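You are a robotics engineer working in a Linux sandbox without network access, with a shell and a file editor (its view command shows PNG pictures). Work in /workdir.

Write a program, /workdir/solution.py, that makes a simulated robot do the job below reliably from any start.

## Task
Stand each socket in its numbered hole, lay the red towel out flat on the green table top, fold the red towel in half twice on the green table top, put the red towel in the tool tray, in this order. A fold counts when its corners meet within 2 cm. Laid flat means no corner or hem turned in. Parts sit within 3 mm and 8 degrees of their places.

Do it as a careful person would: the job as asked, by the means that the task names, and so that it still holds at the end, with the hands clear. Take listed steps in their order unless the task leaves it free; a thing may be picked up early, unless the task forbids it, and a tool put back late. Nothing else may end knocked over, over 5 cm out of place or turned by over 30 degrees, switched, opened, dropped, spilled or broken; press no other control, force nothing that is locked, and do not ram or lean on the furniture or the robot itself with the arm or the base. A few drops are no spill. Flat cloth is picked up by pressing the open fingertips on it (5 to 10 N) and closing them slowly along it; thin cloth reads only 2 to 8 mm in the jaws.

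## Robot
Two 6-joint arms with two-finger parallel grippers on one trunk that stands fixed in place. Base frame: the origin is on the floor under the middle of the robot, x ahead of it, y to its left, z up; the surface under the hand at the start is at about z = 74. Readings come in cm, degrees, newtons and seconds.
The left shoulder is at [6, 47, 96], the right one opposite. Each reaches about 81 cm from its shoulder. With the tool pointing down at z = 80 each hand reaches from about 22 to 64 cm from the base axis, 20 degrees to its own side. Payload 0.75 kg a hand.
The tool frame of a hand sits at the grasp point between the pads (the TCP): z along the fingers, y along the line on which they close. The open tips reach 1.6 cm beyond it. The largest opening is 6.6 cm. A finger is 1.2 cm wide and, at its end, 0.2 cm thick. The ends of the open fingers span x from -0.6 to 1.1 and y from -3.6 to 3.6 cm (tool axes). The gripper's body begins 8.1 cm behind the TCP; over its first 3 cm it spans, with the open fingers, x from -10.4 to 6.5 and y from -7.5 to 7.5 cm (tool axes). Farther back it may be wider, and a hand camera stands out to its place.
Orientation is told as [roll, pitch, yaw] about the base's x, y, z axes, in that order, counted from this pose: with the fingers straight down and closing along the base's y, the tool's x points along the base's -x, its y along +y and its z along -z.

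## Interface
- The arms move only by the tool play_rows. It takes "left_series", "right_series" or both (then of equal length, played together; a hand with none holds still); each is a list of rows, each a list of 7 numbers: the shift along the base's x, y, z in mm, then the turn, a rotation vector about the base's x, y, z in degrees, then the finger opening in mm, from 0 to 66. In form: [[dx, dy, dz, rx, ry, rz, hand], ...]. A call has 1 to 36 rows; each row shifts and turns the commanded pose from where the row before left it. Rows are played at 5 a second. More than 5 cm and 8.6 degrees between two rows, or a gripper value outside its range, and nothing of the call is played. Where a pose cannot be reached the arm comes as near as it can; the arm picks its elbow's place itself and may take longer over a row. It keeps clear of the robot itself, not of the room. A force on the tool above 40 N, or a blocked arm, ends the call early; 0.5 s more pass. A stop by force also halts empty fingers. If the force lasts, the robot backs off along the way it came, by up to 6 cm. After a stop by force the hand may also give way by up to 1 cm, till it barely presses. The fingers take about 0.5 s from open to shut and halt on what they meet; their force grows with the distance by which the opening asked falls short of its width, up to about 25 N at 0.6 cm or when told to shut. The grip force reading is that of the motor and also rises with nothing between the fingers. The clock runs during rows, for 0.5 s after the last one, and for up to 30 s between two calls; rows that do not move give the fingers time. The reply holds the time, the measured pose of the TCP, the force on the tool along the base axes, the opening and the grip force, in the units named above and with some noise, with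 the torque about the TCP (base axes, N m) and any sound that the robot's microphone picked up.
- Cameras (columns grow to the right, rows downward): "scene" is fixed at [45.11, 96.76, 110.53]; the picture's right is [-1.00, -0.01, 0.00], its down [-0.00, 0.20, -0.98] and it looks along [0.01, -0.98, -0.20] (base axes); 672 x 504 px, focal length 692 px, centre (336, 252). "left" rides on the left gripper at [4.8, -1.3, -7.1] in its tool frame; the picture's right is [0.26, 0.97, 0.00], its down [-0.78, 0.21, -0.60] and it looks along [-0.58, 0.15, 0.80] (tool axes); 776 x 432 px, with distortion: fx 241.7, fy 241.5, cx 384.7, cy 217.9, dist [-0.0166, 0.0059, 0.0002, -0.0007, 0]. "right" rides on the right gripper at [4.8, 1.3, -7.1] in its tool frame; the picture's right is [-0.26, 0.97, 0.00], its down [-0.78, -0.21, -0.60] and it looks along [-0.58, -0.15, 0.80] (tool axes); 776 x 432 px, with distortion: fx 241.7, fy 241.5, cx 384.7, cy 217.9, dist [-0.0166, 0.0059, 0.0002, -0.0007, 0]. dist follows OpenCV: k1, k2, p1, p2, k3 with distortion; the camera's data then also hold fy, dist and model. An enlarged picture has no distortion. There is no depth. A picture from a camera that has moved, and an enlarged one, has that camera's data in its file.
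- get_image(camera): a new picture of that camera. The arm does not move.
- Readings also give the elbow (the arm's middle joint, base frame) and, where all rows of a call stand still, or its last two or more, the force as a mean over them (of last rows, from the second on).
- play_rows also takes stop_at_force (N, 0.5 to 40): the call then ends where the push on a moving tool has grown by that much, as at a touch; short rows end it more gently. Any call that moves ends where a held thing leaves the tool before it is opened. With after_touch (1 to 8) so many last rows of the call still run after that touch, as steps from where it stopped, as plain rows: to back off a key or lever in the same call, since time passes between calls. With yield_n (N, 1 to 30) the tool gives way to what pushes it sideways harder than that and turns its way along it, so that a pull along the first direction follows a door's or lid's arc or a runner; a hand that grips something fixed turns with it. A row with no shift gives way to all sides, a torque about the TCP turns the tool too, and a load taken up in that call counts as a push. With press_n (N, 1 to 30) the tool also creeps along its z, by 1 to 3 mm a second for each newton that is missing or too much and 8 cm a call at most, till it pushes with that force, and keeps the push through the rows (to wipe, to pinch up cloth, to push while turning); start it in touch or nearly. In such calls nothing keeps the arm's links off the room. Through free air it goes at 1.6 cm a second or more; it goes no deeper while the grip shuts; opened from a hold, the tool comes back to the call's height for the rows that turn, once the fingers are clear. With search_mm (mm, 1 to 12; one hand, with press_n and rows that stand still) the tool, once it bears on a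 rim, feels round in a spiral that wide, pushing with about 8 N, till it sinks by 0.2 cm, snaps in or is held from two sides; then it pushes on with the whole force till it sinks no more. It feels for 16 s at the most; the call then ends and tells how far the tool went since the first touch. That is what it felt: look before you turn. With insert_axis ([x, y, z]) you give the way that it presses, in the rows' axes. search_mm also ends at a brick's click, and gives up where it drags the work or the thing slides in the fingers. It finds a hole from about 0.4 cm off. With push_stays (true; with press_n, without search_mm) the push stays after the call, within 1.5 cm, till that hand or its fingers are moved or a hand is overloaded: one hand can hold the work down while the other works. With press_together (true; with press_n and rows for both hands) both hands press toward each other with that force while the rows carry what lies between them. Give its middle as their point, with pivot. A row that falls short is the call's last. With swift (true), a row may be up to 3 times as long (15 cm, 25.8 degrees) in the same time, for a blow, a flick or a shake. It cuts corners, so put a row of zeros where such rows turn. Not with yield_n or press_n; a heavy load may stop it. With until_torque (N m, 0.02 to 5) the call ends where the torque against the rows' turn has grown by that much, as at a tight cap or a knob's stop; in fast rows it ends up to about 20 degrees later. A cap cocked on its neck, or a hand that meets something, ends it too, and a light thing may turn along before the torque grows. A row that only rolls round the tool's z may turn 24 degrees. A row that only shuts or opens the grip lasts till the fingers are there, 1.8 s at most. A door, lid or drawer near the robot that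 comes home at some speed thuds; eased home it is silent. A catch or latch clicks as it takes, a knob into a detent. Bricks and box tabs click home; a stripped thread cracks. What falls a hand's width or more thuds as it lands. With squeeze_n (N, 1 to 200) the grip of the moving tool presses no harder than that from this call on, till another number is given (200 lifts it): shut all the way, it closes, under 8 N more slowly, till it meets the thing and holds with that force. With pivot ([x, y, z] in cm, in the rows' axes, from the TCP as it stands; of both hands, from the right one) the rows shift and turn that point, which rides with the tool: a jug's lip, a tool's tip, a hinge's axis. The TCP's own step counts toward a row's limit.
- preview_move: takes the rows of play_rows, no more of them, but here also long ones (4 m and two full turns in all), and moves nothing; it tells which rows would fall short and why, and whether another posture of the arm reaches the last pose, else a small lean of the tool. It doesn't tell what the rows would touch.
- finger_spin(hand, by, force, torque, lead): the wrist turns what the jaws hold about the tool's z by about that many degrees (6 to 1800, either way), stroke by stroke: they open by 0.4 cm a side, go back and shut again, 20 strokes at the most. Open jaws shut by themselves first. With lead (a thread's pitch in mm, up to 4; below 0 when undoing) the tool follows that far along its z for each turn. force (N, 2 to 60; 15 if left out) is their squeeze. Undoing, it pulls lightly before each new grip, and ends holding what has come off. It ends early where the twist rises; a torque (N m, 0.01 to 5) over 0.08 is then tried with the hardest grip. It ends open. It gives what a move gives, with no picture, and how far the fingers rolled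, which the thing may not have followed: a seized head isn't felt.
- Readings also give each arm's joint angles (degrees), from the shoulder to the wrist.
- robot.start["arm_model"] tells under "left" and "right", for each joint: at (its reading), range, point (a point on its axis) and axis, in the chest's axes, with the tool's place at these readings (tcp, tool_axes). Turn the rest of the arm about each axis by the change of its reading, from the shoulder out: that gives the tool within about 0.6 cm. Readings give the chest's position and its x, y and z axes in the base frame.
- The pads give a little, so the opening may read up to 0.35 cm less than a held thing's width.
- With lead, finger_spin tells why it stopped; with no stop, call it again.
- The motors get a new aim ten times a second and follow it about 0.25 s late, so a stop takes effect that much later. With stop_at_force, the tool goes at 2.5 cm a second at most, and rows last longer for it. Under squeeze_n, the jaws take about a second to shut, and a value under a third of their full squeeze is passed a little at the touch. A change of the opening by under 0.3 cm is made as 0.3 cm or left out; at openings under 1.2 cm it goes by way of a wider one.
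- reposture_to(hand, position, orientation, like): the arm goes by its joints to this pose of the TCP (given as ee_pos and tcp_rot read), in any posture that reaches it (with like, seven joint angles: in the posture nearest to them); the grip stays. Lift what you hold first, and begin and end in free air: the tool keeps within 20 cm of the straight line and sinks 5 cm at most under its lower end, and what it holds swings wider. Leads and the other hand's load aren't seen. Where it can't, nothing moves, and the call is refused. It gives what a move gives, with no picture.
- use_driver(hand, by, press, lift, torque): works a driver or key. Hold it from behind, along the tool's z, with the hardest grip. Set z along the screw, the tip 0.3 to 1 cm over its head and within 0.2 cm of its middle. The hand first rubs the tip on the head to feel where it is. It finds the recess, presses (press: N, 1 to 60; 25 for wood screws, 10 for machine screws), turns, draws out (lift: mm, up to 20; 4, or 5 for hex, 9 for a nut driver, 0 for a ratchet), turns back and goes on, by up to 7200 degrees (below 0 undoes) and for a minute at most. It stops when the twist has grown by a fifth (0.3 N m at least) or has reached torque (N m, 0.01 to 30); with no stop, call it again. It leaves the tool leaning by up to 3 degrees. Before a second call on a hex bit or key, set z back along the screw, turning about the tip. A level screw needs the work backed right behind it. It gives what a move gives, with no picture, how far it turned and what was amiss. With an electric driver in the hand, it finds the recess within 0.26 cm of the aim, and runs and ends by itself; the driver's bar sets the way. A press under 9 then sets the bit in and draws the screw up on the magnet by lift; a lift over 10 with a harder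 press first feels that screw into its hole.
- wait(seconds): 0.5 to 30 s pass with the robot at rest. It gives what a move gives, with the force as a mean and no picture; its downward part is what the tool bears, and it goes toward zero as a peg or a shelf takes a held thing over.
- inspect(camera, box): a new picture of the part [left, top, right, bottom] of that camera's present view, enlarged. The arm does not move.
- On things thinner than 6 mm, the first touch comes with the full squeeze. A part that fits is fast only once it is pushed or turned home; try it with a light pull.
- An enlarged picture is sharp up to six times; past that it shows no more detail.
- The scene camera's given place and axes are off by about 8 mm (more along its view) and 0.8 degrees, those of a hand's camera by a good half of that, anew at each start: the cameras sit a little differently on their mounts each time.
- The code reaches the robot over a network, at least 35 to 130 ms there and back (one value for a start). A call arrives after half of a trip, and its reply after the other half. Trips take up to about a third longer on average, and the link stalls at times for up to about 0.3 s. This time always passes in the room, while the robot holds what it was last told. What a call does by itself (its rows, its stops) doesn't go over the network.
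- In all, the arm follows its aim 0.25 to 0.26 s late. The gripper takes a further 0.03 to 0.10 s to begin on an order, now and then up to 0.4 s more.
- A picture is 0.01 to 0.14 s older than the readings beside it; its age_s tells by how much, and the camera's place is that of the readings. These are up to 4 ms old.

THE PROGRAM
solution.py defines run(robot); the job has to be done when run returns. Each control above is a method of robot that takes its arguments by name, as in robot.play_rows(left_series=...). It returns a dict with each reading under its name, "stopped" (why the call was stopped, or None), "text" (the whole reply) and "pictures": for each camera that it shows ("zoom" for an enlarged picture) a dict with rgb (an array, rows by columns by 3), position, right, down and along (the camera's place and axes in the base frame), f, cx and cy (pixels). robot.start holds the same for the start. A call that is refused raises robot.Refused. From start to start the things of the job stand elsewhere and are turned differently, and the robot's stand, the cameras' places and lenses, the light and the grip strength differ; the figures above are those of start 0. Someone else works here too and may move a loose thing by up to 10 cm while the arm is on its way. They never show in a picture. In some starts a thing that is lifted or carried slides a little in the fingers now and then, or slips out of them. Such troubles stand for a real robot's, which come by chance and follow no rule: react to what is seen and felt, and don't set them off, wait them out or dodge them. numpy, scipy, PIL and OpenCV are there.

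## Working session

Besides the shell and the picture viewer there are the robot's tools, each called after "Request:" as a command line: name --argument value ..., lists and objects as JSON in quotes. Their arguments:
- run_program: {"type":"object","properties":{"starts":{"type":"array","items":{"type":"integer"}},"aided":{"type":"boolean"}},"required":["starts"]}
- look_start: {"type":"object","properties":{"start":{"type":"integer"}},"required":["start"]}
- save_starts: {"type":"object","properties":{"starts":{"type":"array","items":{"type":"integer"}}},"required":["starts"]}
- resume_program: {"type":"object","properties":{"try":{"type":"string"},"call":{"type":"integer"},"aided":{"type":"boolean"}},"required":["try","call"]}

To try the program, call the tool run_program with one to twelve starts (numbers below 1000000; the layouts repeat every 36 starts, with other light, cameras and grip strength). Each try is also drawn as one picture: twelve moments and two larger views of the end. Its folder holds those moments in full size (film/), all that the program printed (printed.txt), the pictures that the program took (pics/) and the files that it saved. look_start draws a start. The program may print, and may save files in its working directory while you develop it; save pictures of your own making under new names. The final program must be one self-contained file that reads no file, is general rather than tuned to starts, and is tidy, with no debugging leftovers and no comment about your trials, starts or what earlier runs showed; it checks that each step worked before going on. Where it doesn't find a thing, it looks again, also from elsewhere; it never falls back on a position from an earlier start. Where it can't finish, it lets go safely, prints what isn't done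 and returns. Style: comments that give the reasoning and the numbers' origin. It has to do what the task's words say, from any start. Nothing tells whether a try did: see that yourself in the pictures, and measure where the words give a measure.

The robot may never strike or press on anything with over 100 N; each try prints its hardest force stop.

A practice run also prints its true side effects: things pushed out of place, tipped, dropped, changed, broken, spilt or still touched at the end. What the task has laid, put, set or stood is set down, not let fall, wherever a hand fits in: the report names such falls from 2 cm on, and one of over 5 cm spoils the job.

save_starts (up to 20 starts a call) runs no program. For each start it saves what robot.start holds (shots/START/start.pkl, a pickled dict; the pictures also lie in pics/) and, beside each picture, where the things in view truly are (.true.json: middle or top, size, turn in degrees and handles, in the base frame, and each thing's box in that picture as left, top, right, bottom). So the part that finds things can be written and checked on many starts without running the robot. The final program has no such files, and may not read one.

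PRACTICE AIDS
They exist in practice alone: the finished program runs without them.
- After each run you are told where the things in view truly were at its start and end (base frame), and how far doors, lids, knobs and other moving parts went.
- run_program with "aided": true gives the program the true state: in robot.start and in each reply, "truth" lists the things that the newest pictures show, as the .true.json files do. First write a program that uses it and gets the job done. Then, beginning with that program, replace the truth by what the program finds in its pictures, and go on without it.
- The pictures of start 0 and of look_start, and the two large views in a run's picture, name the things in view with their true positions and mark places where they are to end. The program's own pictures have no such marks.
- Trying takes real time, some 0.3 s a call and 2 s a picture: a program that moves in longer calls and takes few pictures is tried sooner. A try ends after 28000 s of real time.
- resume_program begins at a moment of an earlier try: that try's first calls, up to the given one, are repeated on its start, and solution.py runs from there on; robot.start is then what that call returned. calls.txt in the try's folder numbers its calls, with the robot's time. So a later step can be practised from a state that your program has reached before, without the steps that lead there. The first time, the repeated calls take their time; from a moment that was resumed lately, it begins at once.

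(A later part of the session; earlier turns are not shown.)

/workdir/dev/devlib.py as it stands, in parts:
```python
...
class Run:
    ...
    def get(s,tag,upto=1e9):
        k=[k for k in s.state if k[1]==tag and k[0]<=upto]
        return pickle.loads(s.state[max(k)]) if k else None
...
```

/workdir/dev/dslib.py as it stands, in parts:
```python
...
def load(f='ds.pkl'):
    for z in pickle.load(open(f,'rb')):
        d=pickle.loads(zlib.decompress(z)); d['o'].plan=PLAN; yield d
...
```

```bash
cd /workdir/dev
cat t_seq.py; python3 t_seq.py '036_*' 2>&1 | cut -c1-900
```

```text
import sys,re,glob,os
for a in sys.argv[1:]:
  for p in sorted(glob.glob('/workdir/runs/'+a), key=lambda p:int(p.split('start')[1])):
    out=[]
    for l in open(p+'/notes.txt'):
        t=l.split('] ',1)[-1].strip(); c=re.match(r'\[c(\d+)',l)
        if t.startswith('MODE'): out.append('M'+t[5:8])
        elif t.startswith('OUTLINE'): out.append('a'+t.split()[2]+('' if t.endswith('None') else '/f'+t[-1])+'|')
        elif t.startswith('CHOSEN'):
            m=re.findall(r'\] -?[\d.]+ (\w+)',t); out.append('c%s:'%c.group(1)+''.join(x[0] for x in m))
        elif t.startswith('spread'): out.append('out' if 'True' in t else 'in')
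        elif t.startswith('pinch ('):
            v=[float(x) for x in re.findall(r', ([\d.]+), [\d.]+\)',t.split('[')[0])]
            if min(v)<0.1: out.append('MISS')
        elif 'left the tool' in t: out.append('SLIP')
        elif t.startswith('STOPPED'): out.append('STOP')
        elif t.startswith('KEY') and (not out or out[-1]!='key'): out.append('key')
        elif t.startswith('eased'): out.append('s'+t.split()[2][:2])
        elif t.startswith('FLAT'): out.append('FLAT@'+re.search(r' t(\d+)',l).group(1))
        elif t.startswith('DRAG'): out.append('c%s:DRAG'%c.group(1)+t.split()[-1][0])
        elif t.startswith(('FOLD','STOW','TRAIL','HOVER','PEEL','BITE')): out.append(t[:22])
        elif t.startswith('HALVES'): out.append(re.sub(r'\s+',' ',t))
        elif t.startswith('MEET'): out.append(re.sub(r'\s+',' ',t.split(' z ')[0]))
        elif 'Traceback' in t: out.append('CRASH')
    print(os.path.basename(p),' '.join(out))
036_start120 a319| c143:DRAGN a614| c156:23 out s31 a921| c184:12 in s39 a1141/f0| c213:30 out s40 a1137/f0| FLAT@348 FOLD1 True a571| MEET fold1 a [0.6 1.4] [-1. 1.] b [ 0. 39.7] [-1.6 39.3] max 40.71 PEEL left [0 1] [33.36 TRAIL left a511| PEEL right [ 0 -1] [30 TRAIL right a450| c316:NN out s25 a689| c343:21 in s37 a1122| c374:21 in s40 a1138| c402:21 in s40 a1108| c430:30 out s38 a1084| c458:01 in s30 a970| c486:23 out s30 a1153|
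036_start121 a423| c210:DRAGN a421| c223:2N out s28 a951| c251:12 in s39 a1119| c280:30 out s39 a1152| c308:21 in s40 a1160| c343:DRAGN a1106| c356:30 out s39 a1049| c384:21 in s39 a1127| c411:21 in s39 a1146| c439:30 out s40 a1156/f0| FLAT@733 FOLD1 True a591/f1| MEET fold1 a [0.6 0.2] [0.6 0.3] b [ 0.3 39.1] [ 0.3 39.2] max 39.41 FOLD2 True [ 36.16 -26 BITE 1.84 tip [ 35.49  a294/f2| MEET fold2 a [0.7 0.1] [ 0.6 -1.1] b [-0.2 1.6] [-0.3 0.4] max 1.75 STOW True [ 38.3  -46. STOWED [ 38.57 -53.63  MEET stow a [0.5 0. ] [ 0.6 -1.1] b [-0.3 3. ] [-0.2 1.9] max 3.10 a302|
036_start122 a355| c178:DRAGN a566| c198:DRAGN a612| c211:12 out s40 a954| c240:03 in s40 a1126/f0| c268:12 out s42 a1163/f0| FLAT@413 FOLD1 True a588/f1| MEET fold1 a [-0.5 -0.4] [-0.3 -0.6] b [ -0.4 -39.3] [ -0.2 -39.5] max 39.91 FOLD2 True [ 36.35 -26 BITE 1.78 tip [ 36.05  a293/f2| MEET fold2 a [-0.2 0.6] [-0.3 -0.4] b [0.2 0. ] [ 0.1 -1. ] max 1.00 STOW True [ 38.6  -46. STOP STOWED [ 38.94 -53.12  MEET stow a [-0.2 0.5] [-0.1 -0.1] b [ 0.4 -1.7] [ 0.5 -2.3] max 2.35 a308| a300| PEEL right [ 0 -1] [ 3 TRAIL right a231| a228| c407:NN out s18 a260| c440:DRAGN a298| c453:N1 in s20 a305| c478:NN out s34 a504| c508:N0 in s36 a537| PEEL left [-1  0] [25. TRAIL left a338|
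036_start123 a323| c153:DRAGN a339| c166:23 out s34 a556| c195:03 MISS a570| c215:03 in s39 a1017| c245:12 out s39 a1148/f0| FLAT@392 FOLD1 True a577/f1| MEET fold1 a [-0.4 -0.4] [-0.3 -0.6] b [ -0.3 -39.2] [ -0.2 -39.4] max 39.80 FOLD2 True [ 35.88 -26 BITE 2.86 tip [ 35.72  a582/f1| MEET fold2 a [ 0.2 -0.9] [-0.3 -0.7] b [ -0.9 -39. ] [ -1.4 -38.8] max 39.72 FOLD2 False [ 35.89 -3 PEEL left [0 1] [32.66 TRAIL left a518| MEET fold2 a [1.8 2.8] [-0.4 18.8] b [ -4. -16.2] [-6.2 -0.2] max 19.87 c345:3N in s32 a708| c372:NN out s33 a989| c401:01 in s28 a858| c427:10 in s28 a965| c454:23 out s29 a1041| c481:12 in s40 a1102|
036_start124 a310| c154:DRAGN a351| c167:N3 in s36 a475| c204:DRAGN a471| c217:1N out s39 a1099| c250:03 in s40 a1133/f0| c278:12 out s40 a1127/f0| c306:03 in s39 a1142/f0| c334:12 out s41 a1105| c363:03 in s40 a1136/f0| FLAT@595 FOLD1 True a579/f1| MEET fold1 a [-0.3 -0.2] [-0.4 -0.7] b [ -0.1 -38.7] [ -0.2 -39.2] max 39.40 FOLD2 True [ 36.96 -26 BITE 1.81 tip [ 36.56  a290/f2| MEET fold2 a [-0.3 1.2] [-0.5 -0.6] b [1. 0.6] [ 0.8 -1.2] max 1.44 STOW True [ 38.3  -48. STOWED [ 37.96 -55.31  MEET stow a [0.4 2.1] [-0.4 -0.4] b [1.1 0.7] [ 0.3 -1.8] max 2.14 a297|
036_start125 a320| MISS a359| a359| c219:DRAGN a610| c232:N3 out s32 a810| c260:30 in s40 a1140/f0| c290:12 out s40 a1162/f0| FLAT@436 FOLD1 True a584/f1| MEET fold1 a [-0.4 0.5] [-0.5 -0.2] b [ -0.3 -39.1] [ -0.4 -39.8] max 39.80 FOLD2 True [ 37.61 -26 BITE 1.79 tip [ 37.08  a295/f2| MEET fold2 a [-0.9 -0.1] [-0.5 -0.1] b [ 0.4 -0.2] [ 0.8 -0.2] max 1.30 STOW True [ 41.3  -48. STOWED [ 41.   -54.94  MEET stow a [-0.2 0.6] [-0.5 0.1] b [ 0.5 -0.4] [ 0.2 -0.9] max 1.22 a295/f2|
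036_start126 SLIP a369| c241:DRAGN a744| c262:DRAGN a772| c275:12 out s41 a1159/f0| FLAT@466 FOLD1 True a593/f1| MEET fold1 a [-0.2 -0.1] [-0.6 -0.1] b [ 0.4 -39.3] [ 0. -39.3] max 39.40 FOLD2 True [ 38.26 -26 BITE 1.90 tip [ 37.64  a293/f2| MEET fold2 a [-0.2 0.3] [-0.6 -0.2] b [ 0.9 -0.3] [ 0.5 -0.8] max 1.25 STOW True [ 41.3  -49. STOWED [ 40.47 -56.33  MEET stow a [-0.1 0.2] [-0.4 0.1] b [ 0.8 -1.8] [ 0.5 -1.9] max 2.19 a306|
036_start127 a281| c155:13 out s41 a419| c188:03 in s36 a1082| c217:12 out s40 a1157/f0| FLAT@361 FOLD1 True a583/f1| MEET fold1 a [-0.5 0.3] [-0.2 -0.3] b [ 0.4 -38.9] [ 0.7 -39.5] max 39.51 FOLD2 True [ 37.24 -26 BITE 1.57 tip [ 36.87  a295/f2| MEET fold2 a [-0.4 0.1] [-0.3 -0.3] b [ 0.4 -0.5] [ 0.5 -0.9] max 1.03 STOW True [ 39.2  -48. STOWED [ 39.12 -55.64  MEET stow a [-0.1 0.6] [-0.2 -0.1] b [0.9 0.3] [ 0.8 -0.4] max 1.04 a303|
036_start128 a395| c147:DRAGN a571| c160:23 out s29 a877| c187:N2 in s40 a1084| c216:30 out s38 a1131/f0| c244:21 in s40 a1147/f0| c272:30 out s40 a1148/f0| c300:21 in s40 a1159/f0| FLAT@485 FOLD1 True a581/f1| MEET fold1 a [0.2 0.9] [0.5 0. ] b [ 0.4 39.6] [ 0.7 38.7] max 39.61 FOLD2 True [ 36.38 -26 BITE 1.36 tip [ 36.02  a586/f1| MEET fold2 a [0.2 0.9] [0.2 0.2] b [ 0.8 39.4] [ 0.8 38.7] max 39.61 FOLD2 True [ 36.22 -30 BITE 3.10 tip [ 35.89  a586/f1| MEET fold2 a [0.3 0.9] [0. 0.4] b [ 1.7 39.3] [ 1.4 38.8] max 39.74 FOLD2 False [ 35.89 -3 PEEL left [0 1] [32.84 TRAIL left a335| MEET fold2 a [-0.2 0. ] [0.4 0. ] b [10.4 22.6] [11. 22.6] max 25.13 c424:NN out s42 a558| PEEL left [0 1] [48.53 TRAIL left a323| c479:N1 in s26 a364|
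036_start129 key a349| c215:DRAGN a655| c235:DRAGN a737| c248:12 out s42 a1150/f0| FLAT@387 FOLD1 True a584/f1| MEET fold1 a [-0.4 -0.4] [-0.4 -0.8] b [ -0.1 -38.8] [ -0.1 -39.2] max 39.60 FOLD2 True [ 36.45 -26 BITE 1.26 tip [ 35.93  a590/f1| MEET fold2 a [-0.2 -0.5] [-0.4 -0.9] b [ -0.9 -38.6] [ -1.1 -39. ] max 39.52 FOLD2 False [ 36.24 -2 PEEL left [0 1] [32.9  TRAIL left a410| a410| MEET fold2 a [-0.4 0.3] [-0.3 -0.1] b [ -7.6 -17. ] [ -7.5 -17.4] max 18.95 c358:NN out s37 a505| c387:12 in s38 a514| PEEL left [0 1] [31.24 TRAIL left a476| c439:N3 out s29 a742| c468:30 in s39 a1088| c497:12 out s40 a1157/f0| FLAT@823 FOLD1 True a586/f1| MEET fold1 a [-0.6 0.2] [ 0.1 -1.2] b [ -0.8 -38.1] [ -0.1 -39.5] max 39.50 FOLD2 True [ 36.71 -26 BITE 1.64 tip [ 36.2   a294/f2| MEET fold2 a [-0.8 0.8] [-0.4 -0.4] b [ 0.1 -0.3] [ 0.5 -1.5] max 1.58
036_start130 a376| c144:DRAGN a471| c157:23 out s33 a991| c186:10 in s30 a1036| c214:12 in s39 a1123/f0| c243:30 out s40 a1132/f0| c270:21 in s39 a1147/f0| c298:30 out s39 a1137/f0| FLAT@498 FOLD1 True a582/f1| MEET fold1 a [0.5 0.4] [0.4 0.6] b [-0.3 39.1] [-0.4 39.3] max 39.70 FOLD2 True [ 37.12 -26 BITE 1.41 tip [ 36.63  a289/f2| MEET fold2 a [0.5 0.3] [ 0.7 -0.6] b [-0.7 0.6] [-0.5 -0.3] max 1.24 STOW True [ 39.2  -46. STOWED [ 38.87 -53.71  MEET stow a [0.3 0. ] [ 0.3 -0.7] b [-0.4 0.4] [-0.4 -0.3] max 0.81 a296/f2|
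036_start131 a339| c170:DRAGN a645| c191:DRAGN a795| c204:12 out s40 a1143/f0| FLAT@321 FOLD1 True a577/f1| MEET fold1 a [-0.2 0. ] [-0.2 -0.8] b [ -0.4 -38.7] [ -0.4 -39.5] max 39.50 FOLD2 True [ 36.68 -26 BITE 1.55 tip [ 36.23  a288/f2| MEET fold2 a [-0.3 0.8] [-0.2 -0.6] b [ 0. -0.3] [ 0.1 -1.7] max 1.70 STOW True [ 38.6  -47. STOWED [ 38.42 -54.55  MEET stow a [-0.1 0.5] [-0.1 -0.3] b [ 0.2 -1.7] [ 0.2 -2.5] max 2.51 a308|
```

```bash
cd /workdir/dev && cat t_bite.py t_pic.py t_stage.py; for s in 121 122 124 125 126 127 130 131; do echo == $s; grep -A14 '] STOW True' ../runs/036_start$s/notes.txt | grep -v -e 'find_tray' -e '^\[c[0-9]* t[0-9]* w[0-9]*\] left' | cut -c1-260 | sed 's/ w[0-9]*\]/]/; s/  */ /g' | head -9; done
```

```text
# details of edge bites: python3 t_bite.py '028_*' FOLD2|STOW
import sys,glob,os,re
from devlib import *
import p1_core as C
np.set_printoptions(precision=2,suppress=True,linewidth=220)
for p in sorted(glob.glob('/workdir/runs/'+sys.argv[1])):
    L=open(p+'/notes.txt').read().split('\n'); idx=[i for i,l in enumerate(L) if sys.argv[2]+' True' in l][:int(os.environ.get('N',1))]
    if not idx: continue
    log=pickle.load(open(p+'/log.pkl','rb')); state=pickle.load(open(p+'/state.pkl','rb'))
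    st=pickle.loads([v for k,v in state.items() if k[1]=='start'][0]); rig=C.Rig(Fake(st))
    for a,x in zip(rig.arms,pickle.loads([v for k,v in state.items() if k[1]=='errors'][-1])): a.errors=x
    for i in idx:
        c0=int(re.match(r'\[c(\d+)',L[i]).group(1)); ks=sorted(k for k in state if k[1]=='gripright' and k[0]>c0)
        if not ks: continue
        g=pickle.loads(state[ks[0]]); print(os.path.basename(p),'place',g['place'],'before',g['before'][np.argsort(g['before'][:,1])[:2]].ravel(), 'bite',[l.split()[4] for l in L[i:i+6] if 'BITE' in l])
        for c in range(g['call']-1,ks[0][0]+1):
            r=log[c][2]
            if 'right_ee_pos' not in r: continue
            rig.right.take(r); pl,ax=rig.right.pose(); o=rig.right.opening
            t=[pl+ax@[0,s*o/2,1.6] for s in(-1,1)]; t.sort(key=lambda q:q[1])
            print('   c',c,'outer',t[0]-[0,0,74],'inner',t[1]-[0,0,74],'roll %.1f'%(np.degrees(np.arcsin(abs(ax[2,1])))),'pitch %.1f'%np.degrees(ax[0,2]),'open %.2f'%o,'F',np.array(r['right_wrist_force']))
# usage: t_pic.py COLS W run:call[,call] ...  raw pictures at these get_image calls (or ranges a-b); env CROP=l,t,r,b
from t_out import *
ims=[];lab=[]; cols=int(sys.argv[1]); W=int(sys.argv[2])
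for a in sys.argv[3:]:
    n,cs=a.split(':'); n=n.replace('_','_start'); r=Run(n); sel=[]
    for c in cs.split(','):
        if '-' in c: lo,hi=map(int,c.split('-')); sel+=[k for k in r.files if lo<=k<=hi]
        else: sel.append(next(k for k in r.files if k>=int(c)))
    for c in sel:
        im=cv2.imread(r.files[c])
        if os.environ.get('CROP'): l,t,rr,b=map(int,os.environ['CROP'].split(',')); im=im[t:b,l:rr]
        elif im.shape[1]!=776: im=cv2.resize(im[100:100+374],(776,432))
        ims.append(im.copy()); lab.append('%s c%d %s'%(n.replace('start',''),c,r.log[c][1]['camera']))
mont(ims,'/workdir/v/a.jpg',cols,W,lab)
import sys,re,ast,numpy as np
np.set_printoptions(precision=1,suppress=True,linewidth=200)
for a in sys.argv[1:]:
    n,cs=a.split(':'); lo,hi=map(int,cs.split('-')); print('==',n)
    for l in open('/workdir/runs/%s/notes.txt'%n.replace('_','_start')):
        m=re.match(r'\[c(\d+) t(\d+) w\d+\] (.*)',l)
        if not m or not lo<=int(m.group(1))<=hi: continue
        t=m.group(3); k=re.search(r'\[\[.*\]\]',t)
        if k and not t.startswith('pinch ('):
            c=np.array(ast.literal_eval(k.group(0))); print(' c'+m.group(1),t.split()[0].ljust(8),' '.join(str(x) for x in c),' | 0-1',c[0]-c[1],'3-2',c[3]-c[2])
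        elif not t.startswith(('MEET','OUTLINE')): print(' c'+m.group(1),t[:200])
== 121
[c522 t834] STOW True [ 38.3 -46.6 1.62] [35.5 -8.26] 40.00
[c530 t847] pinch ('right', -2, 0, 0.4, 0.32, 30.9) 3.00 [(0.38, 6.1), (0.32, 30.9)]
[c530 t847] pinched 76.10 [[30.4, 12.3, 74.2], [29.7, 12.2, 74.7], [29.8, 11.3, 74.8], [30.4, 10.2, 74.8]] 0.25
[c533 t857] STOWED [ 38.57 -53.63 76.06] 0.28
[c534 t857] down 78.40 [[30.5, -35.5, 74.8], [30.0, -35.5, 75.1], [30.2, -37.5, 75.1], [30.8, -38.5, 75.1]] 0.25
[c544 t871] MEET stow a [0.5 0. ] [ 0.6 -1.1] b [-0.3 3. ] [-0.2 1.9] max 3.10 z [74.8 75.1 75.1 75.1]
[c544 t871] OUTLINE area 302 middle [ 37.27 -45.04] [14.86 14.51] [20.53 20.63] 0.32 beyond -2.07 None
== 122
[c349 t505] STOW True [ 38.6 -46.3 1.62] [36.14 -8.2 ] 40.00
[c355 t514] STOPPED stopped in row 5 (right hand): the force on the tool passed its limit at 40 N (the readings are from after the stop); the commanded pose is now the measured one
[c357 t516] pinch ('right', 0, 0, 2.21, 0.31, 33.0) 3.00 [(0.42, 4.2), (0.31, 33.0)]
[c357 t516] pinched 76.60 [[30.3, 10.2, 74.6], [30.4, 9.5, 74.9], [30.4, 11.0, 74.1], [30.0, 10.6, 74.3]] 0.26
[c360 t525] STOWED [ 38.94 -53.12 76.37] 0.31
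[c361 t525] down 77.20 [[31.3, -36.9, 75.2], [31.5, -37.4, 75.4], [31.0, -35.1, 74.5], [30.9, -35.2, 74.6]] 0.26
[c371 t538] MEET stow a [-0.2 0.5] [-0.1 -0.1] b [ 0.4 -1.7] [ 0.5 -2.3] max 2.35 z [75.2 75.4 74.5 74.6]
[c371 t538] OUTLINE area 308 middle [ 38.09 -44.52] [14.84 14.68] [20.54 21.33] 0.33 beyond -1.51 None
[c377 t545] OUTLINE area 300 middle [ 38.19 -45.16] [14.66 14.93] [20.85 19.96] 0.55 None
== 124
[c446 t688] STOW True [ 38.3 -48.1 1.57] [37.46 -8.02] 40.00
[c453 t698] pinch ('right', -2, 0, 0.26, 0.26, 33.0) 3.00 [(0.26, 33.0)]
[c453 t698] pinched 77.50 [[31.4, 12.2, 74.6], [31.1, 10.2, 75.4], [30.8, 12.1, 74.1], [30.3, 11.6, 74.1]] 0.26
[c456 t708] STOWED [ 37.96 -55.31 76.15] 0.26
[c457 t708] down 79.40 [[30.6, -37.6, 75.0], [30.2, -39.7, 75.9], [29.9, -37.9, 74.5], [29.5, -38.3, 74.5]] 0.24
[c467 t721] MEET stow a [0.4 2.1] [-0.4 -0.4] b [1.1 0.7] [ 0.3 -1.8] max 2.14 z [75. 75.9 74.5 74.5]
[c467 t721] OUTLINE area 297 middle [ 37.24 -47.38] [15.21 14.36] [20.67 19.79] 1.01 beyond -2.41 None
== 125
[c370 t537] STOW True [ 41.3 -48.1 1.57] [38.13 -8.05] 40.00
[c377 t548] pinch ('right', 0, 0, 1.03, 1.03, 25.0) 3.00 [(1.03, 25.0)]
[c377 t548] pinched 76.50 [[30.9, 11.1, 74.9], [31.7, 10.9, 74.9], [31.0, 11.4, 74.1], [30.5, 11.3, 74.4]] 0.26
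[c380 t558] STOWED [ 41. -54.94 76.29] 0.99
[c381 t558] down 77.90 [[33.6, -37.6, 75.3], [33.8, -38.2, 75.3], [33.6, -37.3, 74.5], [33.1, -37.2, 74.7]] 0.25
[c391 t571] MEET stow a [-0.2 0.6] [-0.5 0.1] b [ 0.5 -0.4] [ 0.2 -0.9] max 1.22 z [75.3 75.3 74.5 74.7]
[c391 t571] OUTLINE area 295 middle [ 40.88 -47.05] [14.91 14.65] [20.22 19.9 ] 0.42 beyond -3.00 2
== 126
[c359 t564] STOW True [ 41.3 -49. 1.52] [37.94 -9.74] 40.00
[c366 t575] pinch ('right', 1, 0, 0.48, 0.43, 27.1) 3.00 [(0.43, 27.1)]
[c366 t575] pinched 76.50 [[29.9, 9.7, 74.4], [30.0, 9.3, 74.6], [29.7, 10.7, 74.1], [29.1, 10.5, 74.2]] 0.25
[c369 t585] STOWED [ 40.47 -56.33 76.06] 0.42
[c370 t585] down 78.00 [[33.3, -39.0, 74.8], [33.4, -39.3, 75.0], [32.9, -37.3, 74.5], [32.5, -37.2, 74.7]] 0.26
[c380 t598] MEET stow a [-0.1 0.2] [-0.4 0.1] b [ 0.8 -1.8] [ 0.5 -1.9] max 2.19 z [74.8 75.1 74.5 74.7]
[c380 t598] OUTLINE area 306 middle [ 40.32 -47.82] [15.11 14.62] [20.21 21.11] 0.47 beyond -2.13 None
== 127
[c297 t458] STOW True [ 39.2 -48.4 1.57] [37.42 -8.56] 40.00
[c304 t469] pinch ('right', 0, 0, 0.48, 0.48, 31.8) 3.00 [(0.48, 31.8)]
[c304 t469] pinched 78.30 [[30.8, 10.8, 75.0], [31.2, 10.5, 75.0], [30.5, 11.3, 74.1], [30.2, 11.1, 74.3]] 0.25
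[c307 t479] STOWED [ 39.12 -55.64 76.24] 0.44
[c308 t479] down 78.70 [[30.4, -39.2, 75.4], [30.5, -39.9, 75.3], [29.7, -39.4, 74.5], [29.5, -39.6, 74.6]] 0.24
[c318 t493] MEET stow a [-0.1 0.6] [-0.2 -0.1] b [0.9 0.3] [ 0.8 -0.4] max 1.04 z [75.4 75.3 74.5 74.6]
[c318 t493] OUTLINE area 303 middle [ 37.61 -48.33] [15.7 14.61] [20.36 19.96] 0.59 beyond -1.21 None
== 130
[c380 t591] STOW True [ 39.2 -46.6 1.57] [37.92 -8.29] 40.00
[c387 t602] pinch ('right', 3, 0, 0.44, 0.41, 30.2) 3.00 [(0.41, 30.2)]
[c387 t602] pinched 78.60 [[30.0, 10.9, 74.7], [29.4, 10.6, 74.9], [30.0, 10.9, 74.9], [30.6, 10.1, 74.9]] 0.25
[c390 t612] STOWED [ 38.87 -53.71 76.2 ] 0.37
[c391 t612] down 79.10 [[31.1, -37.0, 75.1], [30.7, -37.0, 75.3], [31.1, -36.7, 75.4], [31.4, -37.4, 75.4]] 0.24
[c401 t625] MEET stow a [0.3 0. ] [ 0.3 -0.7] b [-0.4 0.4] [-0.4 -0.3] max 0.81 z [75. 75.3 75.3 75.4]
[c401 t625] OUTLINE area 296 middle [ 37.91 -46.29] [15.35 14.36] [20.01 19.98] 0.48 beyond -2.10 2
== 131
[c286 t418] STOW True [ 38.6 -47.5 1.57] [37.15 -8.5 ] 40.00
[c294 t430] pinch ('right', 0, 0, 0.58, 0.43, 25.6) 3.00 [(0.55, 3.2), (0.43, 25.6)]
[c294 t430] pinched 76.00 [[30.4, 10.9, 74.4], [30.7, 10.1, 75.2], [30.5, 12.1, 74.1], [30.4, 11.6, 74.2]] 0.26
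[c297 t440] STOWED [ 38.42 -54.55 76.24] 0.43
[c298 t440] down 77.50 [[31.1, -38.0, 74.8], [31.2, -38.5, 75.4], [31.0, -36.0, 74.5], [30.9, -36.3, 74.7]] 0.26
[c308 t453] MEET stow a [-0.1 0.5] [-0.1 -0.3] b [ 0.2 -1.7] [ 0.2 -2.5] max 2.51 z [74.8 75.4 74.5 74.7]
[c308 t453] OUTLINE area 308 middle [ 37.86 -46.09] [15.05 14.65] [20.57 21.14] 0.49 beyond -1.96 None
```

```bash
cd /workdir/dev && python3 t_pic.py 4 480 036_121:526,531,533 036_121:536 036_122:353,358,360,363 036_126:363,367,369,372 036_131:290,295,297,300 036_125:374,378,380,383 036_127:301,305,307,310 036_130:384,388,390,393 | tail -2; grep -n "c52[2-6]" ../runs/036_start121/notes.txt | cut -c1-80
```

```text
298:[c522 t834 w2238] OUTLINE area 294 middle [35.86  1.63] [14.91 14.87] [19.82
299:[c522 t834 w2238] seen 76.40 [[30.6, 11.6, 74.1], [29.9, 11.5, 74.6], [30.2,
300:[c522 t834 w2238] MEET fold2 a [0.7 0.1] [ 0.6 -1.1] b [-0.2  1.6] [-0.3  0.
301:[c522 t834 w2238] STOW True [ 38.3  -46.6    1.62] [35.5  -8.26] 40.00
```

View /workdir/v/a.jpg

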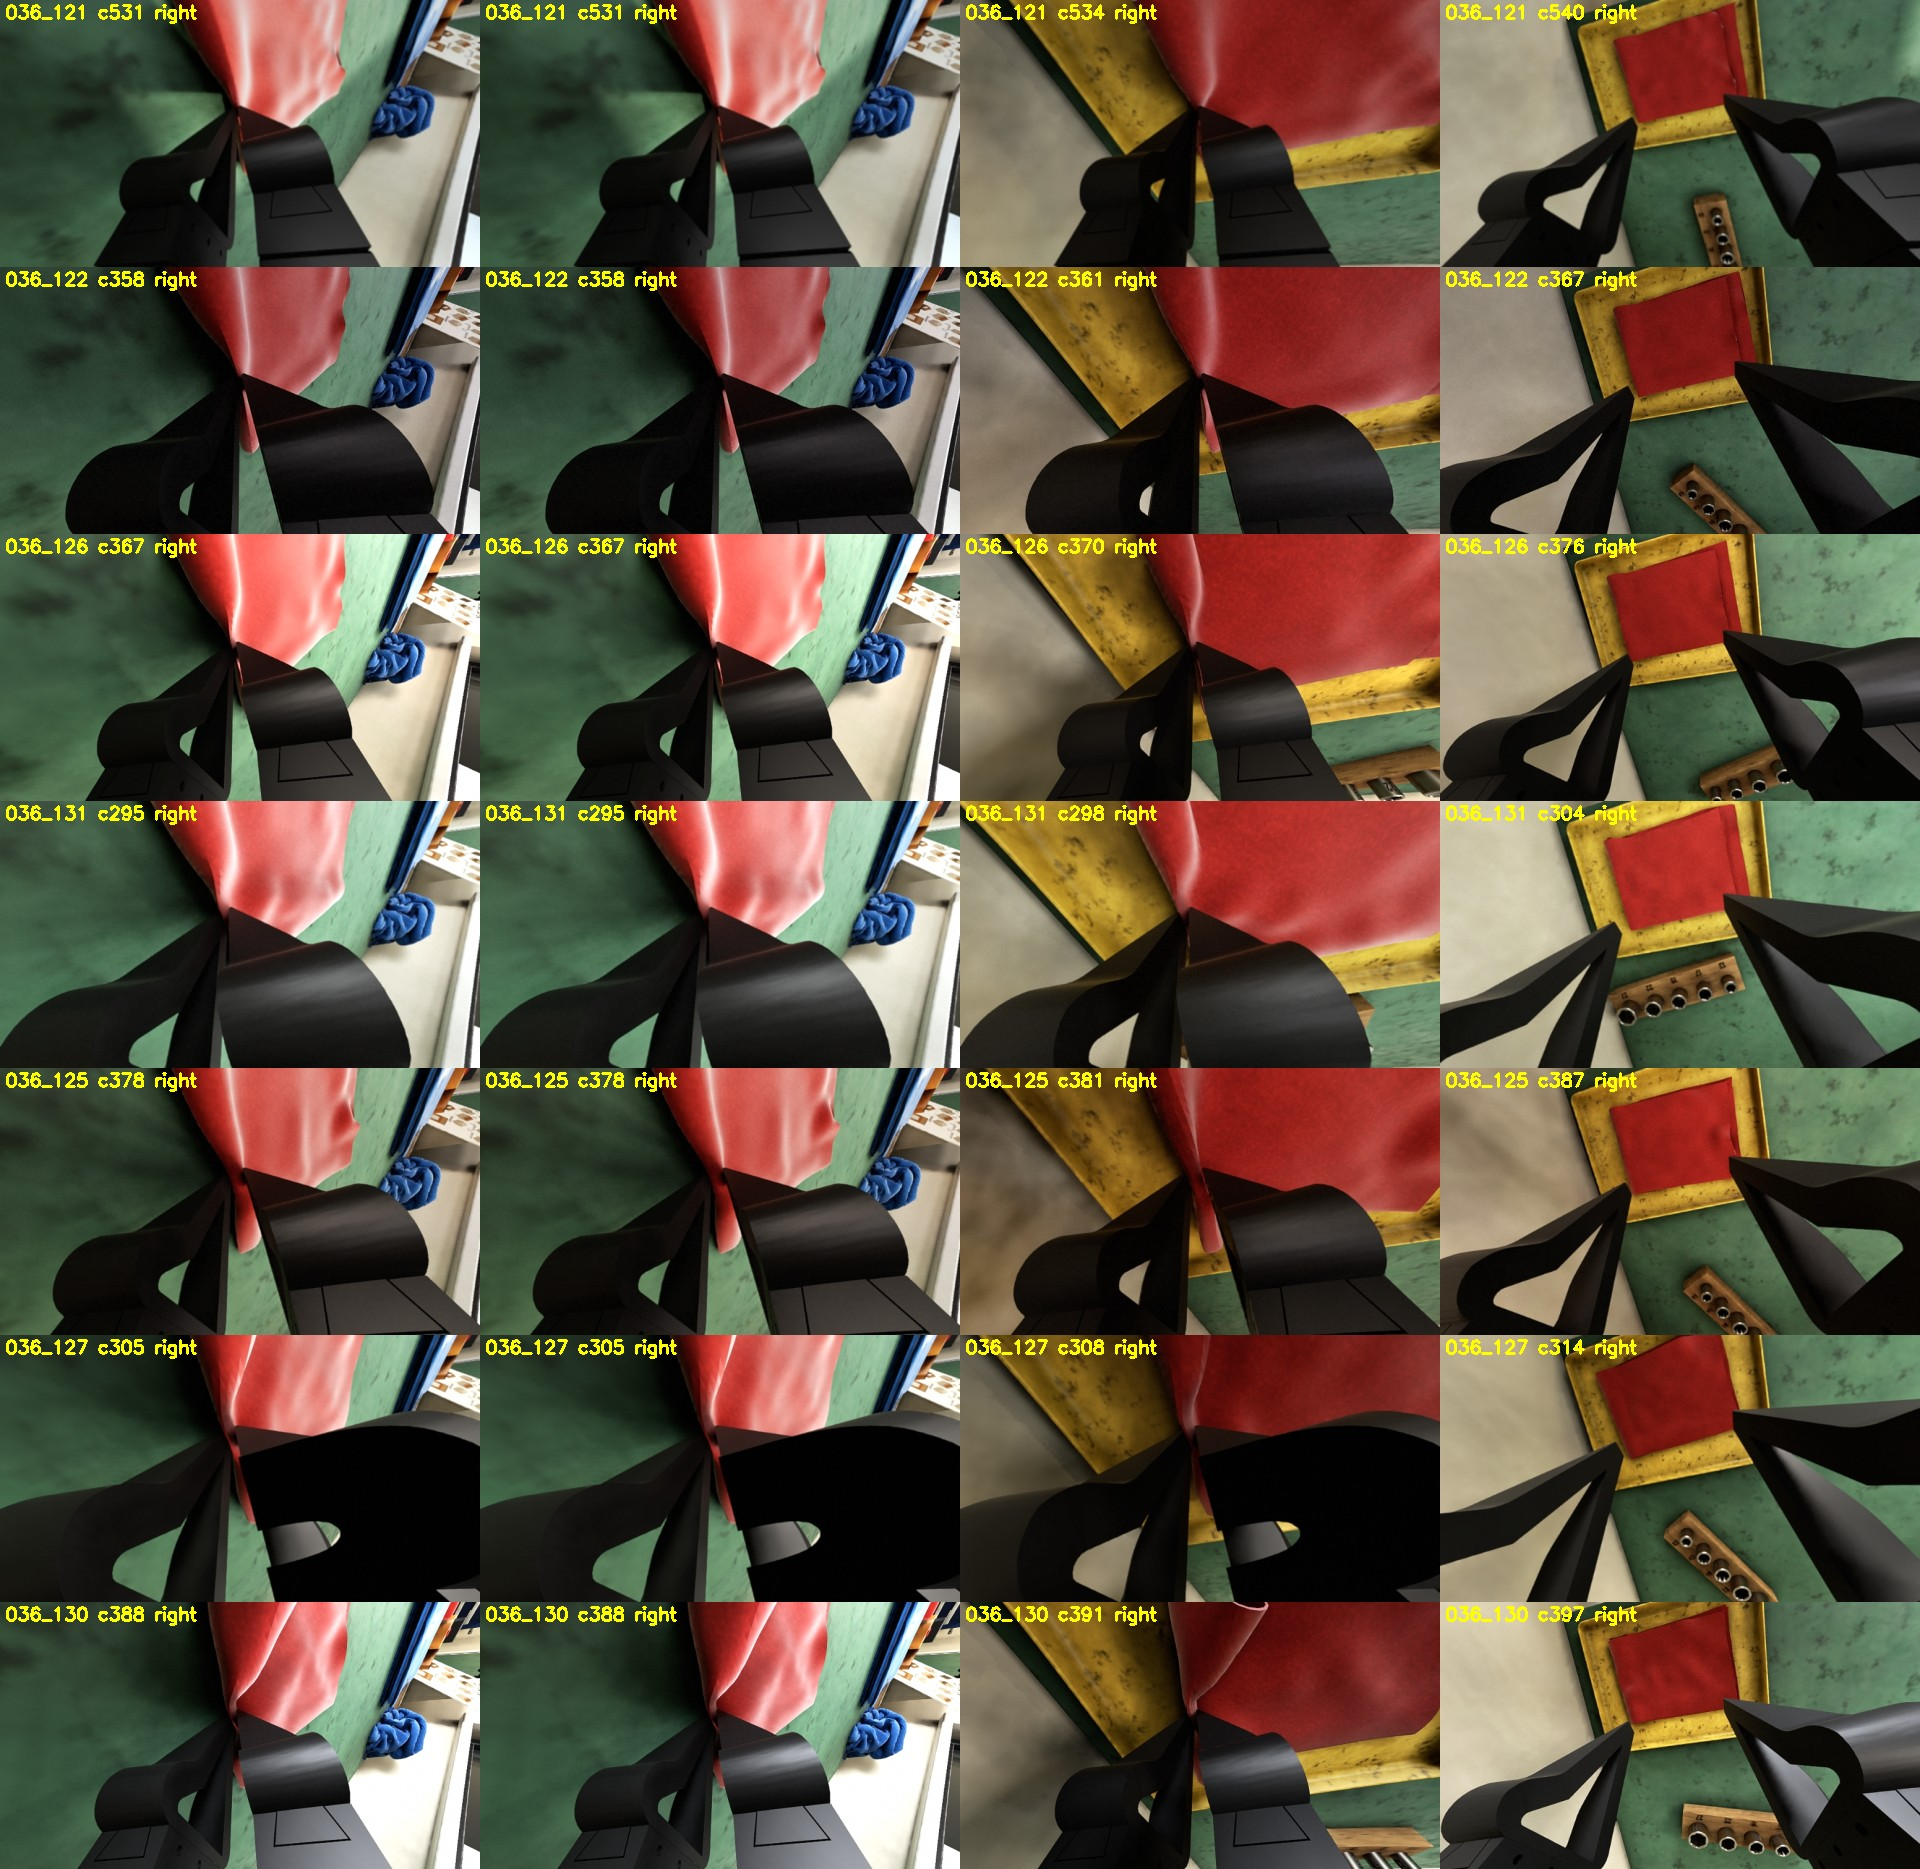

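```bash
cd /workdir/dev && python3 - <<'E'
import pickle,re,numpy as np
for s in (121,122,126,131,124,125,127,130):
    p='/workdir/runs/036_start%d'%s
    L=open(p+'/notes.txt').read().split('\n')
    i=[k for k,l in enumerate(L) if 'STOW True' in l][0]
    c=int(re.match(r'\[c(\d+)',L[i]).group(1))
    log=pickle.load(open(p+'/log.pkl','rb'))
    seq=[]
    for k in range(c-14,c+23):
        if k<len(log):
            t=[t for t in log[k][2].get('truth',[]) if t['name']=='red towel']
            if t:
                v='%d:%.1f'%(k-c,t[0]['top_z']-74)
                if not seq or seq[-1].split(':')[1]!=v.split(':')[1]: seq.append(v)
    print(s,' '.join(seq))
t=[t for t in log[c][2].get('truth',[]) if t['name']=='red towel'][0]; print(t)
E
python3 t_bite.py '036_*' STOW 2>&1 | sed 's/  */ /g' | cut -c1-150
```

```text
121 -14:2.5 -13:9.7 -11:4.9 -10:3.8 -8:2.4 6:2.5 7:2.1 10:5.4 11:4.4 13:2.5
122 -14:2.4 -13:9.4 -11:3.1 -10:3.8 -8:1.7 7:2.5 8:2.6 10:5.3 11:3.2 13:2.6
126 -14:2.3 -13:9.6 -11:3.4 -10:4.2 -8:4.1 -7:1.6 6:2.4 7:2.5 9:5.7 10:4.0 12:2.4
131 -14:2.1 -13:9.4 -11:2.6 -10:2.4 -8:1.8 6:2.2 7:2.0 10:5.2 11:3.5 13:2.5
124 -14:2.6 -13:10.0 -12:10.1 -11:5.7 -10:6.0 -8:3.4 -7:3.1 6:3.5 9:7.6 10:5.4 12:2.8
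125 -14:3.0 -13:10.0 -11:4.2 -10:4.3 -8:5.1 -7:2.1 6:2.6 7:2.5 9:5.5 10:3.9 12:2.1
127 -14:2.8 -13:10.2 -11:5.8 -10:5.5 -8:2.2 6:4.1 7:4.3 9:6.5 10:4.7 12:2.4
130 -14:2.9 -13:9.2 -11:2.6 -10:2.4 6:4.2 7:4.6 9:6.3 10:5.1 12:2.5
{'name': 'red towel', 'centre': [37.3, 1.6, 74.4], 'corners': [[29.6, 10.3, 74.9], [30.9, -8.5, 75.2], [45.6, -7.9, 74.1], [44.3, 11.7, 74.2]], 'top_z': 76.4, 'own_corners': [[30.1, 10.6, 74.7], [29.6, 10.3, 74.9], [30.1, 10.6, 74.9], [30.8, 10.0, 74.9]], 'lies_open': 0.26}
036_start121 place [35.53 -7.5 ] before [30.8 10. 74.8 30.2 11.1 74.7] bite []
 c 526 outer [35.65 -8.87 1.32] inner [35.77 -5.97 3.78] roll 40.2 pitch 1.4 open 3.80 F [-4. -2.9 3.2]
 c 527 outer [35.63 -8.87 0.19] inner [35.74 -5.99 2.63] roll 40.3 pitch 1.5 open 3.78 F [ 0.2 -2.2 5.2]
 c 528 outer [35.87 -6.45 0.45] inner [35.89 -6.15 0.72] roll 40.8 pitch 1.7 open 0.40 F [-2.6 -3.9 8.3]
 c 529 outer [35.94 -6.27 0.95] inner [35.95 -5.98 1.2 ] roll 41.0 pitch 1.9 open 0.38 F [ 2.5 2.1 -3.4]
 c 530 outer [35.97 -6.2 1.16] inner [35.97 -5.96 1.37] roll 40.9 pitch 2.0 open 0.32 F [ 3.8 2.1 -2.4]
036_start122 place [36.15 -7.45] before [30.4 10.4 74.9 30.2 11. 74.5] bite []
 c 353 outer [36.11 -8.77 1.37] inner [36.17 -5.87 3.84] roll 40.4 pitch 0.6 open 3.81 F [-2.6 -1.7 2.4]
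 c 354 outer [36.16 -8.78 0.26] inner [36.23 -5.89 2.7 ] roll 40.1 pitch 0.3 open 3.78 F [ -8.2 -10.7 11.5]
 c 355 outer [36.27 -8.06 0.3 ] inner [36.28 -6.37 1.73] roll 40.2 pitch 0.4 open 2.21 F [0.6 0.5 0.3]
 c 356 outer [36.57 -7.21 1.97] inner [36.57 -6.89 2.25] roll 40.6 pitch 0.9 open 0.42 F [ 1.7 2.3 -2.6]
 c 357 outer [36.54 -7.13 2.12] inner [36.54 -6.9 2.32] roll 40.7 pitch 0.9 open 0.31 F [ 2.4 2.4 -3.6]
036_start124 place [37.49 -7.27] before [32.2 10.4 75.3 30.9 11. 74.1] bite []
 c 450 outer [37.31 -8.68 1.2 ] inner [37.45 -5.77 3.66] roll 40.2 pitch 1.6 open 3.81 F [-3.9 -4.4 3.4]
 c 451 outer [37.32 -8.7 0.21] inner [37.46 -5.82 2.64] roll 40.2 pitch 1.6 open 3.77 F [-6. -6.1 8.8]
 c 452 outer [37.9 -5.77 0.83] inner [37.91 -5.58 1. ] roll 41.1 pitch 2.3 open 0.26 F [-2.2 -1.6 9.7]
 c 453 outer [37.88 -5.87 1.04] inner [37.88 -5.67 1.21] roll 40.7 pitch 2.1 open 0.26 F [ 1.2 2. -1.9]
036_start125 place [38.13 -7.29] before [30.9 10.7 74.9 31.8 10.8 74.9] bite []
 c 374 outer [38.14 -8.73 1.28] inner [38.15 -5.82 3.75] roll 40.4 pitch 0.2 open 3.81 F [-2.6 -1.9 2.3]
 c 375 outer [38.14 -8.71 0.28] inner [38.17 -5.82 2.69] roll 39.8 pitch -0.3 open 3.76 F [-9.3 -6.1 8.7]
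 c 376 outer [38.65 -6.71 0.3 ] inner [38.66 -5.92 0.97] roll 40.2 pitch 0.4 open 1.03 F [ -7. -12.4 15.5]
 c 377 outer [38.41 -6.41 0.61] inner [38.41 -5.62 1.27] roll 40.2 pitch 0.1 open 1.03 F [ 1.8 0.7 -2.9]
036_start126 place [37.91 -8.98] before [30.4 9.1 74.6 30.2 9.4 74.4] bite []
 c 363 outer [ 37.98 -10.35 1.22] inner [37.89 -7.44 3.67] roll 40.0 pitch -1.4 open 3.80 F [-4.5 -3. 2.2]
 c 364 outer [ 37.95 -10.39 0.12] inner [37.85 -7.52 2.54] roll 40.0 pitch -1.5 open 3.75 F [-5.8 -2.2 4.9]
 c 365 outer [38.27 -7.92 0.31] inner [38.26 -7.56 0.63] roll 40.4 pitch -1.0 open 0.48 F [-3.7 -4. 8. ]
 c 366 outer [38.5 -7.63 0.92] inner [38.48 -7.31 1.2 ] roll 40.7 pitch -0.5 open 0.43 F [ 3.1 1.9 -2.7]
036_start127 place [37.43 -7.81] before [31.2 10.2 75. 30.8 10.3 74.9] bite []
 c 301 outer [37.54 -9.16 1.26] inner [37.6 -6.27 3.74] roll 40.6 pitch 0.4 open 3.81 F [-3.8 -2.5 1.6]
 c 302 outer [37.55 -9.18 0.15] inner [37.58 -6.27 2.62] roll 40.3 pitch 0.9 open 3.81 F [-2.3 -4.2 6.9]
 c 303 outer [37.66 -6.73 0.35] inner [37.67 -6.36 0.66] roll 40.4 pitch 0.9 open 0.48 F [-1.4 -3.1 9.5]
 c 304 outer [37.73 -6.57 0.73] inner [37.73 -6.2 1.04] roll 40.6 pitch 1.1 open 0.48 F [ 2.1 2.3 -4.1]
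036_start130 place [37.88 -7.54] before [30.8 10. 74.9 29.6 10.3 74.9] bite []
 c 384 outer [37.98 -8.97 1.31] inner [37.83 -6.07 3.77] roll 40.2 pitch -2.1 open 3.81 F [-3.8 -2.6 2.5]
 c 385 outer [38.07 -8.93 0.21] inner [37.91 -6.06 2.65] roll 40.3 pitch -1.7 open 3.77 F [-4.8 -5.1 8. ]
 c 386 outer [38.2 -6.34 0.4 ] inner [38.17 -6.01 0.69] roll 40.6 pitch -1.4 open 0.44 F [-3.4 -3.5 9.4]
 c 387 outer [38.25 -6.26 0.83] inner [38.23 -5.95 1.09] roll 40.5 pitch -1.3 open 0.41 F [ 0.9 1.3 -2.5]
036_start131 place [37.16 -7.74] before [30.8 9.8 75.2 30.5 10.6 74.4] bite []
 c 290 outer [37.33 -9.27 1.27] inner [37.37 -6.37 3.71] roll 40.1 pitch 0.4 open 3.79 F [-3.2 -4.1 3.5]
 c 291 outer [37.22 -9.17 0.28] inner [37.27 -6.26 2.72] roll 40.0 pitch 0.5 open 3.79 F [-3.2 -6.6 7.5]
 c 292 outer [37.53 -6.61 0.41] inner [37.53 -6.17 0.79] roll 40.6 pitch 0.7 open 0.58 F [-2.3 -4.8 9.6]
 c 293 outer [37.49 -6.56 0.65] inner [37.5 -6.14 1.01] roll 40.2 pitch 0.8 open 0.55 F [ 0.9 1.4 -4.5]
 c 294 outer [37.57 -6.48 0.87] inner [37.57 -6.15 1.15] roll 40.3 pitch 1.0 open 0.43 F [ 2. 0.5 -0.4]
```

```bash
cd /workdir/dev && cat mkres.py rb.sh e25.py; for s in 131 127 126 122; do grep -n "STOW True" ../runs/036_start$s/notes.txt | cut -c1-60; done; sed -n '284,290p' ../runs/036_start131/calls.txt | cut -c1-150; for r in 032 033 034 035; do grep -h -e "VAR" -e MEET ../runs/${r}_*/notes.txt | cut -c1-200; done
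```

```text
"""usage: mkres.py RUN:CALL ...  -> res.py, with what a resumed program needs of the earlier try."""
from devlib import *
import sys, base64, p1_core as C
out={}
for a in sys.argv[1:]:
    n,c=a.split(':'); c=int(c); r=Run(n)
    base=r.get('resumed') or {}
    off=base.get('call',0)
    st=pickle.loads([v for k,v in r.state.items() if k[1]=='start'][0])
    rig=C.Rig(Fake(st)); last=None
    for name,k,rep in r.log[:c-off+1]:
        if 'left_ee_pos' in rep:
            last=rep
            for arm in rig.arms: arm.take(rep)
    e=r.get('errors')
    txt=open(r.d+'/notes.txt').read()
    wall,front=[float(x) for x in [l for l in txt.splitlines() if '] wall' in l][0].split()[-2:]]
    small=dict(st); small['pictures']={c_:dict(p,rgb=p['rgb'][::8,::8].copy()) for c_,p in st['pictures'].items()}; small.pop('truth',None); small.pop('text',None)
    extra={t:r.get(t,c-off) for t in ('tray',)}
    assert r.log[c-off][0]=='play_rows', r.log[c-off][0]
    out[tuple(np.round(last['left_ee_pos'][:2]+last['right_ee_pos'][:2],1))+(round(last['t']),)]=dict(start=small,errors=e,wall=wall,front=front,call=c,name=n,balance=[a.balance for a in rig.arms],truth=r.truth[c-off],**extra)
    print(a,last['t'],r.truth[c-off]['red towel']['own_corners'])
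open('res.py','w').write('''
import base64, zlib
RESUME = pickle.loads(zlib.decompress(base64.b64decode(%r)))
def resumed(robot):
    now = robot.start
    key = min(RESUME, key=lambda k: abs(k[4] - now['t']) + norm(np.array(k[:4]) - (now['left_ee_pos'][:2] + now['right_ee_pos'][:2])))
    s = RESUME[key]; robot.start = s['start']; keep('start', s['start']); keep('errors', s['errors']); keep('resumed', dict(call=s['call']))
    for k, v in s['truth'].items(): TRUTH.setdefault(k, v)
    rig = Rig(robot); rig.wall, rig.front = s['wall'], s['front']; note('RESUMED', s['name'], s['call']); note('wall', rig.wall, rig.front)
    for arm, e, b in zip(rig.arms, s['errors'], s['balance']):
        arm.errors, arm.balance = e, b; arm.read = np.array(now[arm.name + '_joint angles'])[MOVING_JOINTS] * DEG * arm.signs; arm.take(now)
        arm.asked = 0.0 if arm.opening < 1.5 else arm.opening
    rig.saved = s
    return rig
'''%base64.b64encode(__import__('zlib').compress(pickle.dumps(out))).decode())
#!/bin/bash
# rb.sh eNN.py 'python line'  : resume build with an extra line
cd /workdir/dev; echo "$2" > var.py; ./build.sh p1_core.py p2_vision.py p3_sockets.py p4_towel.py hooks.py res.py var.py $1
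from p4_towel import *  # dev
from hooks import *  # dev

class T(Towel):
    def fold_crosswise(self):
        arm = self.rig.right
        (near, normal), (far, forward) = [(ends.mean(0), normal) for ends, normal in map(self.outline.side, ((0, -1), (0, 1)))]
        grips = self.edge_grips(arm, near, normal, V['width'])
        note('FOLD2', bool(grips), near, far)
        grip, = grips
        grip.roll = V['roll'] * DEG
        self.hover(grips, self.outline)
        if not self.pinch(grips, 4.0):
            return self.let_go(grips)
        drawn = self.carry(grips, [[grip.holding_at(arm.tip(), 2.0), grip.holding_at(near + 1.5 * normal, 2.0)]], speed=6)
        start, seen = arm.tip()[:2], self.left_end(far, forward)
        bite = np.inf if seen is None else norm(far - near) - norm(seen - start)
        note('BITE', bite, 'tip', arm.tip(), 'seen', seen, 'was', far); tw('dragged')
        end = seen - (bite - V['over']) * unit(seen - start) - [V['nearer'], 0]
        radius = norm(end - start) / 2
        for share, height in V['arc']:
            self.carry(grips, [[grip.holding_at(start + share * (end - start), height if height > 1 else height * radius)]], speed=8)
            note('at', share, arm.tip()); tw('arc')
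            if share in (0.25, 1.0) or 0.85 < share < 0.95:
                self.rig.look(arm)
                if share == 0.25 and tw(None)[np.argsort(tw(None)[:, 1])[:2], 2].min() < 75:
                    self.carry(grips, [[grip.holding_at(start, 1.6)]], speed=8)
                    note('LEFT BEHIND')
                    return self.let_go(grips)
        return self.let_go(grips)

    def stow(self):
        rig = self.rig
        toward = max(direction(self.tray[2] + np.arange(4) * np.pi / 2).T, key=lambda way: -way[1])
        ends, normal = self.outline.side(toward)
        grips = self.edge_grips(rig.right, ends.mean(0), normal, V['swidth'])
        note('STOW', bool(grips), self.tray, ends.mean(0))
        g = grips[0]; g.roll = V['sroll'] * DEG
        half = V['swidth'] / 2 * np.cos(g.roll)
        g.place = ends.mean(0) + (V['sout'] - half) * normal
        g.gather = -(V['sout'] + V['sclamp'] - half) * normal
        self.hover(grips, self.outline)
        if self.pinch(grips, V['sforce']):
            rig.look(rig.right)
            grip, start = grips[0], rig.right.tip()[:2]
            grip.tilt, spin = 0, wrap(bearing(toward) - bearing(normal))
            end = np.maximum(self.tray[:2] + 8.3 * toward, [0, rig.wall + 8.5])
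            run = (end - start) @ toward
            def at(short, aside, height, lean):
                place, axes = grip.holding_at(end - short * run * toward + aside * (start - end + run * toward), height, (1 - aside) * spin)
                return tipped(place + TIP * axes[:, 2], turn(lean * DEG * np.cross(at_height(toward, 0), UP)) @ axes)
            self.rig.robot.inspect(camera='right', box=[280, 90, 480, 240])
            for stop in V['way']:
                self.carry(grips, [[at(*stop)]], speed=7, rest=1)
                note('stop', stop, rig.right.tip(), rig.right.opening, rig.right.pose()[1][:, 2]); rig.look(rig.right); tw('mid')
        self.let_go(grips)

def job(robot):
    rig = resumed(robot)
    t = T(rig, np.array([41, -47.2, 1.47]), np.array([71, -38.2, 1.7, 76.6, 0, 0]))
    t.look(-5)
    for _ in range(3):
        if t.outline.is_strip(1.0):
            t.fold_crosswise(); t.look(-2); meet('fold2')
    if t.outline.is_quarter(1.5):
        t.stow(); t.look_at_tray(); meet('stow')
    print(''.join(l.split('] ', 1)[1][:150].rstrip() + '\n' for l in open('notes.txt') if l.split()[3] in ('MEET', 'BITE', 'pinch', 'LEFT', 'STOPPED')))

run = harness(job)
162:[c286 t418 w973] STOW True [ 38.6  -47.5    1.57] [37.15
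166:[c297 t458 w1081] STOW True [ 39.2  -48.4    1.57] [37.4
177:[c359 t564 w1124] STOW True [ 41.3  -49.     1.52] [37.9
202:[c349 t505 w1264] STOW True [ 38.6  -46.3    1.62] [36.1
284 417.6 s play_rows
285 417.7 s get_image
286 417.7 s get_image
287 420.2 s play_rows
288 420.3 s get_image
289 422.7 s play_rows
290 423.9 s play_rows
[c36 t414 w786] MEET fold2 a [0.1 0.3] [-0.4 -0.4] b [0.6 0. ] [ 0.1 -0.7] max 0.71 z [75.  75.1 74.3 74.3]
[c59 t452 w886] MEET stow a [0.1 0.1] [-0.2 -0.2] b [ 0.1 -1.9] [-0.2 -2.2] max 2.21 z [75.1 75.2 74.6 74.7]
[c36 t415 w158] MEET fold2 a [0.2 0.3] [-0.4 -0.3] b [ 0.5 -0.3] [-0.1 -0.9] max 0.91 z [75.2 75.2 74.2 74.3]
[c58 t453 w252] MEET stow a [0.  0.1] [-0.2 -0.1] b [ 0.3 -1.8] [ 0.1 -2. ] max 2.00 z [75.2 75.3 74.6 74.6]
[c36 t415 w145] MEET fold2 a [0.3 0.5] [-0.4 -0.4] b [0.1 0.6] [-0.6 -0.3] max 0.67 z [74.9 74.9 74.1 74.2]
[c53 t442 w200] MEET stow a [0.2 0.5] [-0.4 -0.4] b [0.1 0.5] [-0.5 -0.4] max 0.64 z [74.9 74.9 74.1 74.2]
[c36 t415 w186] MEET fold2 a [0.1 0.3] [-0.4 -0.4] b [0.  0.6] [-0.5 -0.1] max 0.60 z [74.7 74.8 74.1 74.2]
[c67 t457 w326] MEET stow a [0.  0.2] [-0.4 -0.1] b [0.  0.3] [-0.4  0. ] max 0.45 z [75.1 75.2 74.5 74.6]
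```

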